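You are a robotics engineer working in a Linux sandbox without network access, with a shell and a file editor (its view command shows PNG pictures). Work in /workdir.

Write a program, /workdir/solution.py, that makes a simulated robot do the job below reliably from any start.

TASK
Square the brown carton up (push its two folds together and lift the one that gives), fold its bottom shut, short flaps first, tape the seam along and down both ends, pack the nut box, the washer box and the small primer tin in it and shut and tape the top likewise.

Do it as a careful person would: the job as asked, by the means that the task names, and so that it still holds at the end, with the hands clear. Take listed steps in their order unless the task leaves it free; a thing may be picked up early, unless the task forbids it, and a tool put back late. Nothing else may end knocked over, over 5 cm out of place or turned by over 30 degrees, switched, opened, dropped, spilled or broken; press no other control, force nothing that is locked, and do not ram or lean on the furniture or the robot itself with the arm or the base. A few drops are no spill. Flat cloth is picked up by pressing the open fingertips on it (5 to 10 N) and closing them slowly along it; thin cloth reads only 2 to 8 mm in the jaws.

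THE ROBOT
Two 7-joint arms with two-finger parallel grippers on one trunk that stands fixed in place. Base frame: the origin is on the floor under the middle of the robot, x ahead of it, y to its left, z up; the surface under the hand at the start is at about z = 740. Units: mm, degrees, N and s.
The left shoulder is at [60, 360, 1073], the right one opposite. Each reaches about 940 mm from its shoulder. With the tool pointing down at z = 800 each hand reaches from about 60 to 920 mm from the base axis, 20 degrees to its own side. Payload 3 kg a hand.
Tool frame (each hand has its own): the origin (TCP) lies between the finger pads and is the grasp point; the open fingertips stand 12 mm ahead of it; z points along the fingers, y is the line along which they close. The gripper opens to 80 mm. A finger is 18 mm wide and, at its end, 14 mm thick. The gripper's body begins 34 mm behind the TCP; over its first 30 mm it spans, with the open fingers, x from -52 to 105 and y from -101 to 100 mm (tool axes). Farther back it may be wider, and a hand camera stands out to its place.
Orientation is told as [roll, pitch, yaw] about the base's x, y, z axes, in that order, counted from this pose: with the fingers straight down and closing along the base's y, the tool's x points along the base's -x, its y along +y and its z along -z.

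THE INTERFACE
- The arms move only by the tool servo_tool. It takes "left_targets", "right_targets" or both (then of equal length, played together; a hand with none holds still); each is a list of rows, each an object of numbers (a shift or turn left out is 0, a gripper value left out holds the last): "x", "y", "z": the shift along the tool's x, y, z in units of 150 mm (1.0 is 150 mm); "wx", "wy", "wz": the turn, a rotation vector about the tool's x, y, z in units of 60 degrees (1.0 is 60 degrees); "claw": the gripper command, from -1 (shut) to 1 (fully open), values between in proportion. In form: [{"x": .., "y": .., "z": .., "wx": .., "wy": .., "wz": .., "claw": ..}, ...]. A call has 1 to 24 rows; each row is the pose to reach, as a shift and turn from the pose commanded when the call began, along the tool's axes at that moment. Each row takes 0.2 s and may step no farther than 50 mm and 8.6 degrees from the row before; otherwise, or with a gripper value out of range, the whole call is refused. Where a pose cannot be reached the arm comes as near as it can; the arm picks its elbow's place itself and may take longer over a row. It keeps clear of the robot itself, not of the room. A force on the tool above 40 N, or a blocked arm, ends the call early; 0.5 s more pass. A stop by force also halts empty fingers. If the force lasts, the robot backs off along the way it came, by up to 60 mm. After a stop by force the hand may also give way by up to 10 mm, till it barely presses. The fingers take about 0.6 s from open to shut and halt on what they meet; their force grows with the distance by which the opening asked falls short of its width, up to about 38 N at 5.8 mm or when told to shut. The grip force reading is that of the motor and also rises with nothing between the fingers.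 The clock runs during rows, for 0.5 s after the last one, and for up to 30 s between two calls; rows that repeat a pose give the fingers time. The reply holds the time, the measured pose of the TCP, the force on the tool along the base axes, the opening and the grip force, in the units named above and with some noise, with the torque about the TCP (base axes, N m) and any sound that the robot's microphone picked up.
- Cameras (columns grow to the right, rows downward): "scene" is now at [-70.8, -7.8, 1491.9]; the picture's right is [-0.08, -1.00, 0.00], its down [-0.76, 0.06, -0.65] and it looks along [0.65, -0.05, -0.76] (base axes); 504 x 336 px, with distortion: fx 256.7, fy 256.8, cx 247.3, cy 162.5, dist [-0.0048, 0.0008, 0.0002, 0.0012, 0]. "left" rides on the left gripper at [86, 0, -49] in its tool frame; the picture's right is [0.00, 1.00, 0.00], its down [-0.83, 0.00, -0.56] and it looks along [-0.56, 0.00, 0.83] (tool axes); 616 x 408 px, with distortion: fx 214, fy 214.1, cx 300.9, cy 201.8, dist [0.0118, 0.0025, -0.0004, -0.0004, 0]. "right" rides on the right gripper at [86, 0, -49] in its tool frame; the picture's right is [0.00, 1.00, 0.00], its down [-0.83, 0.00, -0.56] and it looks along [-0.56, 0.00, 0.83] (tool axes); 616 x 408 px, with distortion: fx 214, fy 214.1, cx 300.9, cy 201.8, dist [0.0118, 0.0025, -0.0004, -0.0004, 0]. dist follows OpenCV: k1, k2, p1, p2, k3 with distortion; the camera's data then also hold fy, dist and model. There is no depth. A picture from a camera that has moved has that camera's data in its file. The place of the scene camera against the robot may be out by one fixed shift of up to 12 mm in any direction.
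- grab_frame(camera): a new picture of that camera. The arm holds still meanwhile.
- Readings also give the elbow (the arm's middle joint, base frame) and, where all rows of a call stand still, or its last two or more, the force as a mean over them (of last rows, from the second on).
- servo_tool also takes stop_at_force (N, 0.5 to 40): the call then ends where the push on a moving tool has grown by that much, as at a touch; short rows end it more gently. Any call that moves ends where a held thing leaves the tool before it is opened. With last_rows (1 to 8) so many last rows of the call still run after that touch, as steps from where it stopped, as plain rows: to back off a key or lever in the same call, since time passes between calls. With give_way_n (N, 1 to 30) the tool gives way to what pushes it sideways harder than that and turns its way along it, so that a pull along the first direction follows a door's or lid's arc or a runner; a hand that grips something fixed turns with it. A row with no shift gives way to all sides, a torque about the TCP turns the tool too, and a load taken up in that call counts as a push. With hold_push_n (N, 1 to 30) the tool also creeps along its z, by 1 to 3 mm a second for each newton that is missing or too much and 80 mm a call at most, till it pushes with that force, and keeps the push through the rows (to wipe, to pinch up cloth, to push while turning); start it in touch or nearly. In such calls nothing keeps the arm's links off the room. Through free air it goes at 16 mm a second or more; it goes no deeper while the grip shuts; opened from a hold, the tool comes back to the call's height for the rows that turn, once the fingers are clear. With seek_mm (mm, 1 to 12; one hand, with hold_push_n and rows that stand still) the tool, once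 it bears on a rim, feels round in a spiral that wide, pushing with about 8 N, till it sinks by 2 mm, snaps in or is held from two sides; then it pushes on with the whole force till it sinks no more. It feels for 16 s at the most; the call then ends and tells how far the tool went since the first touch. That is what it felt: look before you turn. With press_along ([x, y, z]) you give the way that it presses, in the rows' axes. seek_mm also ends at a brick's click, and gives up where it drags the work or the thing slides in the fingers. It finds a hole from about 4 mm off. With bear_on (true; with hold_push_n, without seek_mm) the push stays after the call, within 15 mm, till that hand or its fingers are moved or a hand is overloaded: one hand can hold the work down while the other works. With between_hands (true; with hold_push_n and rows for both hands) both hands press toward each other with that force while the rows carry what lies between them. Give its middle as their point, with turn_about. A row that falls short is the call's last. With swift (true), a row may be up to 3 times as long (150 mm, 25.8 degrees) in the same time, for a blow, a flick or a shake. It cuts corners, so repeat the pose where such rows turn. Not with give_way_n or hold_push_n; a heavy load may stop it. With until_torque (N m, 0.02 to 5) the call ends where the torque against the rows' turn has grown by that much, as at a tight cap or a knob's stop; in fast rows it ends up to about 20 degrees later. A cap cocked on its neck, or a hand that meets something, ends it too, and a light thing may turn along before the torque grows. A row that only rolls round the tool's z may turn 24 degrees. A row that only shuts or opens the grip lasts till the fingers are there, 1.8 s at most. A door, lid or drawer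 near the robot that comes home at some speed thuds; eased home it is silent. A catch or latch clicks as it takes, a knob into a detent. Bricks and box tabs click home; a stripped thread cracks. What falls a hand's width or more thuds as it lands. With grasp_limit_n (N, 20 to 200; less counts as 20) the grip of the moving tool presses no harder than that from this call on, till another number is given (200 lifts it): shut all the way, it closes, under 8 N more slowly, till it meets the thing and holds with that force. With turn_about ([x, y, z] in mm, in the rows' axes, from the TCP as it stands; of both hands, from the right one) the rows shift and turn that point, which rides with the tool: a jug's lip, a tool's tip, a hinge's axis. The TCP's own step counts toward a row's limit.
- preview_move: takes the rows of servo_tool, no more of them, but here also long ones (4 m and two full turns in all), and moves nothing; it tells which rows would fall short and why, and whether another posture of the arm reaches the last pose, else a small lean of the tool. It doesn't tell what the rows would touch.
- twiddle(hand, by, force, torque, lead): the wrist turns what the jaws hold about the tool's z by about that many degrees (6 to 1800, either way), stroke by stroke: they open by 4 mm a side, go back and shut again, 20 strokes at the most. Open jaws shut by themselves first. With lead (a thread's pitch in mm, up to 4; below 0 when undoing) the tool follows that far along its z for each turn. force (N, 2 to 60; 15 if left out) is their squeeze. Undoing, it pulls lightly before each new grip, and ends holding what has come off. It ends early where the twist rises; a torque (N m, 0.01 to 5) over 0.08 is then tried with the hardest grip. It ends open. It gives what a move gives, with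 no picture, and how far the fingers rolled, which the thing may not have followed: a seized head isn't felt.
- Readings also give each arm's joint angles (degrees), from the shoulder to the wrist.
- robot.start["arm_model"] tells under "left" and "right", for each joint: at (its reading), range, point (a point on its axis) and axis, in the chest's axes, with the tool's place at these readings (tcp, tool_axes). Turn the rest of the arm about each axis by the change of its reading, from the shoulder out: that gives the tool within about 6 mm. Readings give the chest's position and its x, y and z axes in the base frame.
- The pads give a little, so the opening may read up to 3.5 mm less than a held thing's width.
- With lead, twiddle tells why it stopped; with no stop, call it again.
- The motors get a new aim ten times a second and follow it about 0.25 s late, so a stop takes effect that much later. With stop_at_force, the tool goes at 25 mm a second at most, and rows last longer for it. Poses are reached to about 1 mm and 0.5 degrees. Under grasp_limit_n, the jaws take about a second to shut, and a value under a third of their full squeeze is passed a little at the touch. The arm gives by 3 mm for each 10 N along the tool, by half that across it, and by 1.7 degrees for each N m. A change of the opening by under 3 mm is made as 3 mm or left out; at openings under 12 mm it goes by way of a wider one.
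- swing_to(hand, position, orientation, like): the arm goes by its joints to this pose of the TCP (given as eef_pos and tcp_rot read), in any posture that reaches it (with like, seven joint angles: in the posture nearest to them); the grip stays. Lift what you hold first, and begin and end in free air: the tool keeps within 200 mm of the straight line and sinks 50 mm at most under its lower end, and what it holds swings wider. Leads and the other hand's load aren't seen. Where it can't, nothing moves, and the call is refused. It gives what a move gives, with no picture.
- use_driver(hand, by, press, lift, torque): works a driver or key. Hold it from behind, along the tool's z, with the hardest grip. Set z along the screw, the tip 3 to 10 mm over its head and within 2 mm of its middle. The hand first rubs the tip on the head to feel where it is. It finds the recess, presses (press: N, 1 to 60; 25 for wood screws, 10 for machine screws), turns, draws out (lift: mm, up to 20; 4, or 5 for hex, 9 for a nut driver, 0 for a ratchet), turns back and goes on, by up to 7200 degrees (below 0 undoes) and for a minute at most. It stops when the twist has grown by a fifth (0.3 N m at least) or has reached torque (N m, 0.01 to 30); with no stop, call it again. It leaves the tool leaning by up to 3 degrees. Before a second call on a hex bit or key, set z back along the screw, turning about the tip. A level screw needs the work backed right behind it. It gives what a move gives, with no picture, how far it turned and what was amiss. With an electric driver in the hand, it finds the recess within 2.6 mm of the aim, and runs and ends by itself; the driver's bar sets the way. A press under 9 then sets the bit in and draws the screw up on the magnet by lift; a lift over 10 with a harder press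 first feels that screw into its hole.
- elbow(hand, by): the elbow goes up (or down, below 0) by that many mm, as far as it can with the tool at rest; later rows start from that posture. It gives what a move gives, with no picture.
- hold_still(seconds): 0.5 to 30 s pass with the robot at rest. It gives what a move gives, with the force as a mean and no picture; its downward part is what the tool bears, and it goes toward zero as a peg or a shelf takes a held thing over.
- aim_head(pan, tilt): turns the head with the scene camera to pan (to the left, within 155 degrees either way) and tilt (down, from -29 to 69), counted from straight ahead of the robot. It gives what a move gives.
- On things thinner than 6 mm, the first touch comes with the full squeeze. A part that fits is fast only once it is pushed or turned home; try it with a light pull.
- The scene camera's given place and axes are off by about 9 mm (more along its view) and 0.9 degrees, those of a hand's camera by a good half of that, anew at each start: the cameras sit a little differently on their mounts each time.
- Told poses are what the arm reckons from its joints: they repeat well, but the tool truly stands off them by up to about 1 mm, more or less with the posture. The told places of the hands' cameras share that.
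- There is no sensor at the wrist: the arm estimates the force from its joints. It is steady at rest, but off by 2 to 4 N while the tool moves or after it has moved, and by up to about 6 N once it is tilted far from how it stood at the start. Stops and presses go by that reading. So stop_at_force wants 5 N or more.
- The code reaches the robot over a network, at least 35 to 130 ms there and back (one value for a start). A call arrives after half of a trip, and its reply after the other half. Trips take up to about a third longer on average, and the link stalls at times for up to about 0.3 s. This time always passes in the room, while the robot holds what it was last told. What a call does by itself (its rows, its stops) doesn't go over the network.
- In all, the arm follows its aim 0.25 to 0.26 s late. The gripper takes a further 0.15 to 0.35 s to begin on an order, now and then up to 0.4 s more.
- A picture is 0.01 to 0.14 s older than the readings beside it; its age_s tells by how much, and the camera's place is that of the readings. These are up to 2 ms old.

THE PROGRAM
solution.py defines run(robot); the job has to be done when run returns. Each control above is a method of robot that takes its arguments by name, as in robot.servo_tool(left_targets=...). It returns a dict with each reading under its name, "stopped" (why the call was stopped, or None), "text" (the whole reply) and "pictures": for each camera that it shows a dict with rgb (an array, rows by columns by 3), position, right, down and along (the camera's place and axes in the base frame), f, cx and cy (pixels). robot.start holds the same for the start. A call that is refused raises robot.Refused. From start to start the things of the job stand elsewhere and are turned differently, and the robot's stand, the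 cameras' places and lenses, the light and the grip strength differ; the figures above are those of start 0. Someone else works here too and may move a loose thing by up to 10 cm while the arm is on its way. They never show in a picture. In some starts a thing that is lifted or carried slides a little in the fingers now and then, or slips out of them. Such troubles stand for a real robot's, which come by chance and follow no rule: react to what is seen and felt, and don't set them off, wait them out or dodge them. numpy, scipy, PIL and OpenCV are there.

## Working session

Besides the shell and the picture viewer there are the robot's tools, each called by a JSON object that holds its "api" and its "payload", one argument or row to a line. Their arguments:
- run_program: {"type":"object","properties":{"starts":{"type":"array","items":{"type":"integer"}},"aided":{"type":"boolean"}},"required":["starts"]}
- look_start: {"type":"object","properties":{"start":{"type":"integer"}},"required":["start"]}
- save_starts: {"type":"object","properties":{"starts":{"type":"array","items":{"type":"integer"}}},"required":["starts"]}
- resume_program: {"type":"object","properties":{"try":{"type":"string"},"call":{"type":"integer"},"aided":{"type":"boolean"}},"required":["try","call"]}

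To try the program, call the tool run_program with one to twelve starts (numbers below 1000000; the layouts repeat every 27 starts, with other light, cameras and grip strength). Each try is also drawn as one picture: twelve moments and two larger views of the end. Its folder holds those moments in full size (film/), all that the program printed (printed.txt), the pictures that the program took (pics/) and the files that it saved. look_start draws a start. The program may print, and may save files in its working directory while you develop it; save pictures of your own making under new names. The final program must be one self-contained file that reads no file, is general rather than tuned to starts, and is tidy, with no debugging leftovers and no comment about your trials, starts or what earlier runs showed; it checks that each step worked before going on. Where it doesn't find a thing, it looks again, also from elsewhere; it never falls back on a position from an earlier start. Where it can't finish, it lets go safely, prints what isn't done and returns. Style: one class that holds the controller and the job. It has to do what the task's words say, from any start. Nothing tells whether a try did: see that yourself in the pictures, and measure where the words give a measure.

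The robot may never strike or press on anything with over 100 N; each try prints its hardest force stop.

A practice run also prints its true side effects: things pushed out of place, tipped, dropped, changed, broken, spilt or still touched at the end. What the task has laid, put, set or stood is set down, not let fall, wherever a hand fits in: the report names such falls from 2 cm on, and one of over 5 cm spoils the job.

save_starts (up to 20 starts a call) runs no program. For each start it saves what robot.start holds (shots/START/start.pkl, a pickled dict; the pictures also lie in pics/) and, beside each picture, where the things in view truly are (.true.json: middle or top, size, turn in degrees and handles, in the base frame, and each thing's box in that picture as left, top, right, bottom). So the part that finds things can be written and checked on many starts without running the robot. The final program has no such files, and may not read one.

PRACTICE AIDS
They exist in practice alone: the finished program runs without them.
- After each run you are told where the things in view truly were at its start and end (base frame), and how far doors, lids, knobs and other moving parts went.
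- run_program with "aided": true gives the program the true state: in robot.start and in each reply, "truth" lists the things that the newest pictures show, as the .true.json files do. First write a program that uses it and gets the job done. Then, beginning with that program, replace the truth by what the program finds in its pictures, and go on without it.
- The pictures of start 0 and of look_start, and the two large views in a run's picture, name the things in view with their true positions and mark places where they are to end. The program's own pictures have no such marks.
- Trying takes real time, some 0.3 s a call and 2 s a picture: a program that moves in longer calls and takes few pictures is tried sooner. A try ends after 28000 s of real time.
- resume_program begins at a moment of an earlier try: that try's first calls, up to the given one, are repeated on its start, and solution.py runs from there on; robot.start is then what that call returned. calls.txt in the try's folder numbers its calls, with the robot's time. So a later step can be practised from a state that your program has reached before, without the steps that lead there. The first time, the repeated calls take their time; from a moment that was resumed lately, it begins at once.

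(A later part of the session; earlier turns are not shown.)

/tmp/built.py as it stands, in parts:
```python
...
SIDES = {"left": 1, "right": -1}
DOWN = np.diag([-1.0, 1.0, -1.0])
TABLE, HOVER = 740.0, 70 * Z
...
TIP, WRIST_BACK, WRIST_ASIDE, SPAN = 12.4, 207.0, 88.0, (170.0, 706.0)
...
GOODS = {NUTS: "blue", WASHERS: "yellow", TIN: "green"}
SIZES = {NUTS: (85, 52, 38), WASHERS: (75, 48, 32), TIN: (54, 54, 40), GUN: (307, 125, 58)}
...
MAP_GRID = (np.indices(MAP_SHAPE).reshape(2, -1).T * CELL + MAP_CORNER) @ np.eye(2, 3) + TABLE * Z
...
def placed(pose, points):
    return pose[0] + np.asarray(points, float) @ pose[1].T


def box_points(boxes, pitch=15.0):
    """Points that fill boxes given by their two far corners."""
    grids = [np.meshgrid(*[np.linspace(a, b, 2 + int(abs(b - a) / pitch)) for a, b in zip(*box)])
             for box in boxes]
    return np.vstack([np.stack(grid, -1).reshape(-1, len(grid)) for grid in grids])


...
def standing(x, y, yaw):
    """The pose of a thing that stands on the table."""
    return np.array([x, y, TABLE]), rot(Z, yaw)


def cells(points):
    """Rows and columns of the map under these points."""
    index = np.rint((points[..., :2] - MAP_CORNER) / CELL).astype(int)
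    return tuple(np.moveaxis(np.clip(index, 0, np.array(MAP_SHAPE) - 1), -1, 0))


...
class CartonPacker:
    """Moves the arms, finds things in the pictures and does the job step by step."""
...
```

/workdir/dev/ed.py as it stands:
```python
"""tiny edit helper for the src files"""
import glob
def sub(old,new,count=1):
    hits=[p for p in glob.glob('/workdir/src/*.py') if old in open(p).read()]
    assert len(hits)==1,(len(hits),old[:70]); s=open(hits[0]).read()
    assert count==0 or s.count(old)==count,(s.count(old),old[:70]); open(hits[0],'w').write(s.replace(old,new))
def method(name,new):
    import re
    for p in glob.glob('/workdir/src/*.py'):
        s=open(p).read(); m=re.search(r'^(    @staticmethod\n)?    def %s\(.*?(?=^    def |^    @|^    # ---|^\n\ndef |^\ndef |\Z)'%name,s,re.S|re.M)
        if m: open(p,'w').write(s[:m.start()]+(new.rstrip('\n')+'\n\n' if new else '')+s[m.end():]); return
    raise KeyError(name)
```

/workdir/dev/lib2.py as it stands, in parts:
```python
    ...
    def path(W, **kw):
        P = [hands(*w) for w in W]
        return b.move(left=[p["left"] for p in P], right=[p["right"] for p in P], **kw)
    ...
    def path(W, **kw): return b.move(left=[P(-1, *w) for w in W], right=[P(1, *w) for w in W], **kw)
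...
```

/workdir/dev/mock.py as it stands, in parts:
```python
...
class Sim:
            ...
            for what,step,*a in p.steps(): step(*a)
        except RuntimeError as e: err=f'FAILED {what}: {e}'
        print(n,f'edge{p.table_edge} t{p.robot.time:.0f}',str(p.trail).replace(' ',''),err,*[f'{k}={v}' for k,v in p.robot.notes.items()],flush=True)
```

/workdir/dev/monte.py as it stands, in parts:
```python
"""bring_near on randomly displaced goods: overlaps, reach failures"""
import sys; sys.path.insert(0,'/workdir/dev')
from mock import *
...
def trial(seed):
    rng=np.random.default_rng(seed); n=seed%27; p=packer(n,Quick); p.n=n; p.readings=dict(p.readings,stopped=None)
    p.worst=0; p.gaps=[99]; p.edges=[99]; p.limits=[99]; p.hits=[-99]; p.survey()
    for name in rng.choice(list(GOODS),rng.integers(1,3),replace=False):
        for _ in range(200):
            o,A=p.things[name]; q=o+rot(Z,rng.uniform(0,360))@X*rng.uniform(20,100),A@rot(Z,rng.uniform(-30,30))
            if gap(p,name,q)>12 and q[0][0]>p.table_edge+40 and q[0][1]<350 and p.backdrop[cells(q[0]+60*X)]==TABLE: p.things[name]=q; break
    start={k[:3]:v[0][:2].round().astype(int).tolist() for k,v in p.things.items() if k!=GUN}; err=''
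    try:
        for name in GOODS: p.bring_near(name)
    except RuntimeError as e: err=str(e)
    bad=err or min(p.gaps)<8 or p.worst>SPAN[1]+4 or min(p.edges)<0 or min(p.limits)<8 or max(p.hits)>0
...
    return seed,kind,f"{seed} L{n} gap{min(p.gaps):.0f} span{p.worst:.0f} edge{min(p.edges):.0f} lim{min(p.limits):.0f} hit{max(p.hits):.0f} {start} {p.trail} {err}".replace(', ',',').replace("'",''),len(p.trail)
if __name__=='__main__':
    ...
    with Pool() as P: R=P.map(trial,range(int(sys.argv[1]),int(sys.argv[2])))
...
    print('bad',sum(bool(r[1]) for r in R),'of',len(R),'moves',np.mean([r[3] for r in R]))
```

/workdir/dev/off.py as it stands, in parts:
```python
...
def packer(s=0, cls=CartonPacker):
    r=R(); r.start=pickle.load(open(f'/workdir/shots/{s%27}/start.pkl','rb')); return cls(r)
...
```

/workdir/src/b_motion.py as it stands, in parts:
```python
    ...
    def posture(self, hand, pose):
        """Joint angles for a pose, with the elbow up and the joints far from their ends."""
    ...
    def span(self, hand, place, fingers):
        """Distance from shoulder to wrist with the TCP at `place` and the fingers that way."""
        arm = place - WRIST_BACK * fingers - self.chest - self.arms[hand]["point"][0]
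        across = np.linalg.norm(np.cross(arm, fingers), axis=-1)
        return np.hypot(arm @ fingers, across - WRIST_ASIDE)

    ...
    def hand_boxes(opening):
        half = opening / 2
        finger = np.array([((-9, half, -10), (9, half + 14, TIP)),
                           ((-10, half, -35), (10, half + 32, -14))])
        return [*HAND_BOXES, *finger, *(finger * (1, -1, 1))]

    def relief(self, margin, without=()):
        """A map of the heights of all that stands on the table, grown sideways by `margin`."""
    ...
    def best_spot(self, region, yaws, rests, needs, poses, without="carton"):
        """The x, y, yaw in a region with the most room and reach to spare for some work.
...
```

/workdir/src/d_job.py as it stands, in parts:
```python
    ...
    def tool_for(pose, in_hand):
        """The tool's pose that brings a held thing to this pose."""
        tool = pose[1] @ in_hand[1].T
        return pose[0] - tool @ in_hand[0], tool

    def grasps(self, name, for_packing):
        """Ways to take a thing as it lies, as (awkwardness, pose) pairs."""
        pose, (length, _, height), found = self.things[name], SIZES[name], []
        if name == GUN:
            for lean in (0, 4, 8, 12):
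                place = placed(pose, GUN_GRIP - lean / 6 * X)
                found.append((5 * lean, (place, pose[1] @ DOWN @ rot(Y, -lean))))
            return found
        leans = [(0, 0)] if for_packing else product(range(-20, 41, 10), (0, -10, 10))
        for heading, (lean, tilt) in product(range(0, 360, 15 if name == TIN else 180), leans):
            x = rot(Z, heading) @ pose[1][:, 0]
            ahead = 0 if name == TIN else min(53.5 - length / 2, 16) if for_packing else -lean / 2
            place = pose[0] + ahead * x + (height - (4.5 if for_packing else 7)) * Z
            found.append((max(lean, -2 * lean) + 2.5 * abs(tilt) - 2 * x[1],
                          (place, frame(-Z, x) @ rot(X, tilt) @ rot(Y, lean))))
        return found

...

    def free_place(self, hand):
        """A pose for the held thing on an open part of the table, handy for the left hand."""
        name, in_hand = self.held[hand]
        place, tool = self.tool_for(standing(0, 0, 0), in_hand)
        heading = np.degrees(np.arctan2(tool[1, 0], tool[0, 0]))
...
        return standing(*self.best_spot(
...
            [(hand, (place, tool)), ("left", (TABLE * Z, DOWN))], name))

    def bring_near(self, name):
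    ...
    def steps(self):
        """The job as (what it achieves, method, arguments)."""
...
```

```bash
cd /workdir && python3 - <<'EOF'
import sys; sys.path.insert(0,'dev')
from ed import *
sub("product(range(-20, 31, 10), (0, -10, 10))","product(range(-20, 41, 10), (0, -10, 10))")
method("free_place",'''    def free_place(self, hand):
        """A pose for the held thing on an open part of the table, handy for the left hand."""
        name, in_hand = self.held[hand]
        place, tool = self.tool_for(standing(0, 0, 0), in_hand)
        heading = np.degrees(np.arctan2(tool[1, 0], tool[0, 0]))
        body = placed((place, tool), box_points(self.hand_boxes(80)))
        low, corners = body[body[:, 2] < TABLE + 46, :2], ((-55, -65), (55, 65))
        return standing(*self.best_spot(
            ((470, 125), (810, 305)), np.arange(90, 271, 15) - 20 * SIDES[hand] - heading,
            box_points([corners], 999), [corners, (low.min(0), low.max(0))],
            [(hand, (place, tool)), ("left", (TABLE * Z, DOWN))], name))
''')
s=open('dev/monte.py').read()
s=s.replace("return seed,bool(bad),","kind=' '.join(k for k,v in dict(err=err,gap=min(p.gaps)<8,span=p.worst>SPAN[1]+4,edge=min(p.edges)<0,lim=min(p.limits)<8,hit=max(p.hits)>0).items() if v)\n    return seed,kind,")
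s=s.replace("for r in [r for r in R if r[1]][:25]: print(r[2][:220])","for r in [r for r in R if r[1] and r[1]!='err'][:14]: print(r[2][:200])\n    import collections; print(collections.Counter(r[1] for r in R)); print('errors',[(r[0],r[0]%27) for r in R if r[1]=='err'])")
s=s.replace("sum(r[1] for r in R),'of'","sum(bool(r[1]) for r in R),'of'")
open('dev/monte.py','w').write(s)
EOF
time OMP_NUM_THREADS=1 timeout 570 python3 dev/monte.py 0 1080
```

```text
787 L4 gap55 span665 edge46 lim40 hit0 {nut: [709,202],was: [819,14],sma: [598,10]} [(r,was,[571,154]),(l,sma,[625,270])] 
Counter({'': 1040, 'err': 39, 'hit': 1})
errors [(26, 26), (73, 19), (161, 26), (178, 16), (206, 17), (215, 26), (222, 6), (236, 20), (249, 6), (287, 17), (330, 6), (384, 6), (398, 20), (423, 18), (438, 6), (450, 18), (452, 20), (505, 19), (533, 20), (538, 25), (557, 17), (586, 19), (641, 20), (647, 26), (708, 6), (719, 17), (722, 20), (735, 6), (747, 18), (770, 14), (826, 16), (830, 20), (842, 5), (924, 6), (944, 26), (951, 6), (978, 6), (1017, 18), (1033, 7)]
bad 40 of 1080 moves 1.4203703703703703
real	5m26.881s
user	10m41.895s
sys	0m3.911s
```

```bash
cd /workdir && cat > /tmp/u.py <<'EOF'
import sys; sys.path.insert(0,'/workdir/dev')
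import monte
from monte import *
keep=[]
class Q(Quick):
    def survey(s): keep.append(s); super().survey()
monte.Quick=Q
for seed in map(int,sys.argv[1:]):
    r=trial(seed); p=keep[-1]
    name=[n for n in GOODS if n in r[2]]
    if not name: continue
    name=name[0]; o,A=p.things[name]
    H=p.relief(7,[name,'carton']); d=np.linalg.norm(MAP_GRID[p.backdrop.ravel()>TABLE]-o,axis=1).min()
    line=f"{seed} L{seed%27} {name[:4]} {o[:2].round()} yaw {round(np.degrees(np.arctan2(A[1,0],A[0,0])))} leaflet {d:.0f}"
    out=[]
    for hand in SIDES:
        for cost,pose in p.grasps(name,False):
            pts=placed(pose,box_points(p.hand_boxes(SIZES[name][1]+12))); c=np.min(pts[:,2]-H[cells(pts)]); sp=p.span(hand,pose[0],pose[1][:,2])
            out.append((min(706-sp,c-3),hand[0],round(sp),round(c),pose,hand))
    out=sorted(out,key=lambda t:-t[0])[:2]
    print(line,[t[1:4] for t in out],p.posture(out[0][5],out[0][4]).round() if out[0][0]>0 else '')
print(p.arms['left']['range'])
EOF
python3 /tmp/u.py 178 206 222 236 249 330 384 423 438 450 452 533 538 557 708 747 770 842 1017 1033
```

```text
178 L16 nut  [872.   9.] yaw 103 leaflet 192 [('l', 721, 8), ('l', 729, 8)] 
206 L17 smal [894.  73.] yaw -152 leaflet 242 [('l', 709, 10), ('l', 709, 10)] 
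222 L6 wash [723.  48.] yaw 23 leaflet 37 [('l', 570, -24), ('r', 597, -24)] 
236 L20 wash [875. 214.] yaw -81 leaflet 319 [('l', 700, 3), ('l', 700, 3)] 
249 L6 wash [766. 113.] yaw 23 leaflet 85 [('l', 579, -57), ('r', 666, -57)] 
330 L6 wash [764.  84.] yaw 22 leaflet 59 [('l', 587, -67), ('r', 649, -67)] 
384 L6 wash [814. 105.] yaw 21 leaflet 63 [('l', 622, -170), ('r', 701, -170)] 
423 L18 wash [838.  50.] yaw 97 leaflet 135 [('l', 700, 3), ('l', 700, 3)] 
438 L6 wash [738.  34.] yaw 30 leaflet 19 [('l', 599, -55), ('r', 601, -55)] 
450 L18 wash [864.  89.] yaw 76 leaflet 161 [('l', 734, 4), ('l', 734, 4)] 
452 L20 wash [897. 151.] yaw -91 leaflet 254 [('l', 740, 3), ('l', 740, 3)] 
533 L20 wash [882. 106.] yaw -86 leaflet 211 [('l', 725, 2), ('l', 726, 2)] 
538 L25 wash [870.  59.] yaw -34 leaflet 141 [('l', 693, 10), ('l', 678, 10)] [  -1.   80.   35.   55.  -43.   26. -180.]
557 L17 smal [923. 110.] yaw -179 leaflet 270 [('l', 725, 10), ('l', 725, 10)] 
708 L6 wash [838. 118.] yaw -22 leaflet 68 [('l', 630, 2), ('l', 629, -73)] 
747 L18 wash [831.  32.] yaw 73 leaflet 123 [('r', 704, 2), ('r', 694, 2)] 
770 L14 wash [818. -73.] yaw 112 leaflet 32 [('r', 704, 3), ('l', 695, 2)] 
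842 L5 wash [836.  19.] yaw 93 leaflet 138 [('l', 706, 2), ('l', 703, 2)] 
1017 L18 wash [844.  52.] yaw 72 leaflet 134 [('r', 712, 2), ('r', 723, 2)] 
1033 L7 wash [890.  20.] yaw -171 leaflet 57 [('l', 713, 2), ('l', 720, 10)] 
[[-164.0, 164.0], [-99.0, 99.0], [-164.0, 164.0], [6.0, 174.0], [-164.0, 164.0], [-33.0, 179.0], [-209.0, 119.0]]
```

```bash
cd /workdir && python3 - <<'EOF'
import sys; sys.path.insert(0,'dev')
from ed import *
sub("(height - (4.5 if for_packing else 7)) * Z","(height - (4.5 if for_packing or tilt else 7)) * Z")
EOF
cat > /tmp/v.py <<'EOF'
import sys; sys.path.insert(0,'/workdir/dev')
from mock import *
import warnings; warnings.simplefilter('ignore')
class M(Mock):
    def put_down(s,hand,pose):
        T=s.aim[hand][1]; s.trail.append(f"{hand[0]}:{s.held[hand][0][:3]}/lean{np.degrees(np.arcsin(T[2,0])):.0f}/tilt{np.degrees(np.arcsin(T[2,1])):.0f}->{pose[0][0]:.0f},{pose[0][1]:.0f}")
        CartonPacker.put_down(s,hand,pose)
for n in range(27):
    p=packer(n,M); p.n=n; p.robot=Sim(p); err=''
    try:
        for what,step,*a in p.steps()[:4]: step(*a)
    except RuntimeError as e: err=f'FAILED {what}: {e}'
    print(n,*[t.replace('/lean0','').replace('/lean-0','').replace('/tilt0','').replace('/tilt-0','') for t in p.trail],err,*[f'{k}={v}' for k,v in p.robot.notes.items() if 'survey' not in k],flush=True)
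EOF
time python3 /tmp/v.py
```

```text
0 
1 l:was/lean20->732,218 
2 l:nut->637,212 l:was/lean40->655,125 l:sma->792,259 
3 l:was->786,148 
4 l:was/tilt10->595,270 l:sma->792,259 
5 l:was/lean40->625,235 l:sma->721,125 
6 l:was/lean30->661,177 
7 l:nut->655,259 l:was/lean20->524,235 
8 
9 
10 l:nut->548,253 
11 l:nut->536,264 l:was/lean-10->774,160 
12 l:was->738,177 
13 l:nut->542,241 l:was->798,264 
14 l:nut->655,247 l:was/lean-10->536,142 
15 
16 l:nut/lean30->697,259 l:was->673,125 
17 l:nut->726,253 l:sma/lean30->577,276 
18 l:nut->703,241 l:was->667,125 
19 l:nut/lean30->625,288 
20 l:was/lean30->667,276 
21 l:nut->643,218 l:was->500,253 l:sma->786,253 
22 l:nut->738,247 l:was->703,125 
23 l:nut->643,218 l:was->798,270 
24 
25 l:nut->613,288 l:was/lean10->780,282 
26 r:was/lean30->512,218 l:sma->697,230 
real	0m52.772s
user	0m54.682s
sys	0m0.228s
```

```bash
cd /workdir && cat src/*.py > solution.py && python3 -c "import solution" && awk 'length>100' solution.py | wc -l && cat > dev/ends.py <<'EOF'
"""last left and right pictures (the tape check) of each try, cropped round the carton"""
import sys,glob,cv2,numpy as np
ims=[]
for R in sorted(glob.glob(f'/workdir/runs/{sys.argv[1]}*')):
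    for f in sorted(glob.glob(R+'/pics/*.png'))[-2:]:
        im=cv2.imread(f)[60:360,120:480]; im=cv2.resize(im,(300,250),interpolation=cv2.INTER_AREA)
        cv2.putText(im,R.split('start')[1],(4,16),0,0.55,(0,255,255),2); ims.append(im)
while len(ims)%6: ims.append(ims[0]*0)
cv2.imwrite('/tmp/ends.png',np.vstack([np.hstack(ims[i:i+6]) for i in range(0,len(ims),6)]))
EOF
python3 dev/ends.py 082
```

```text
0
```

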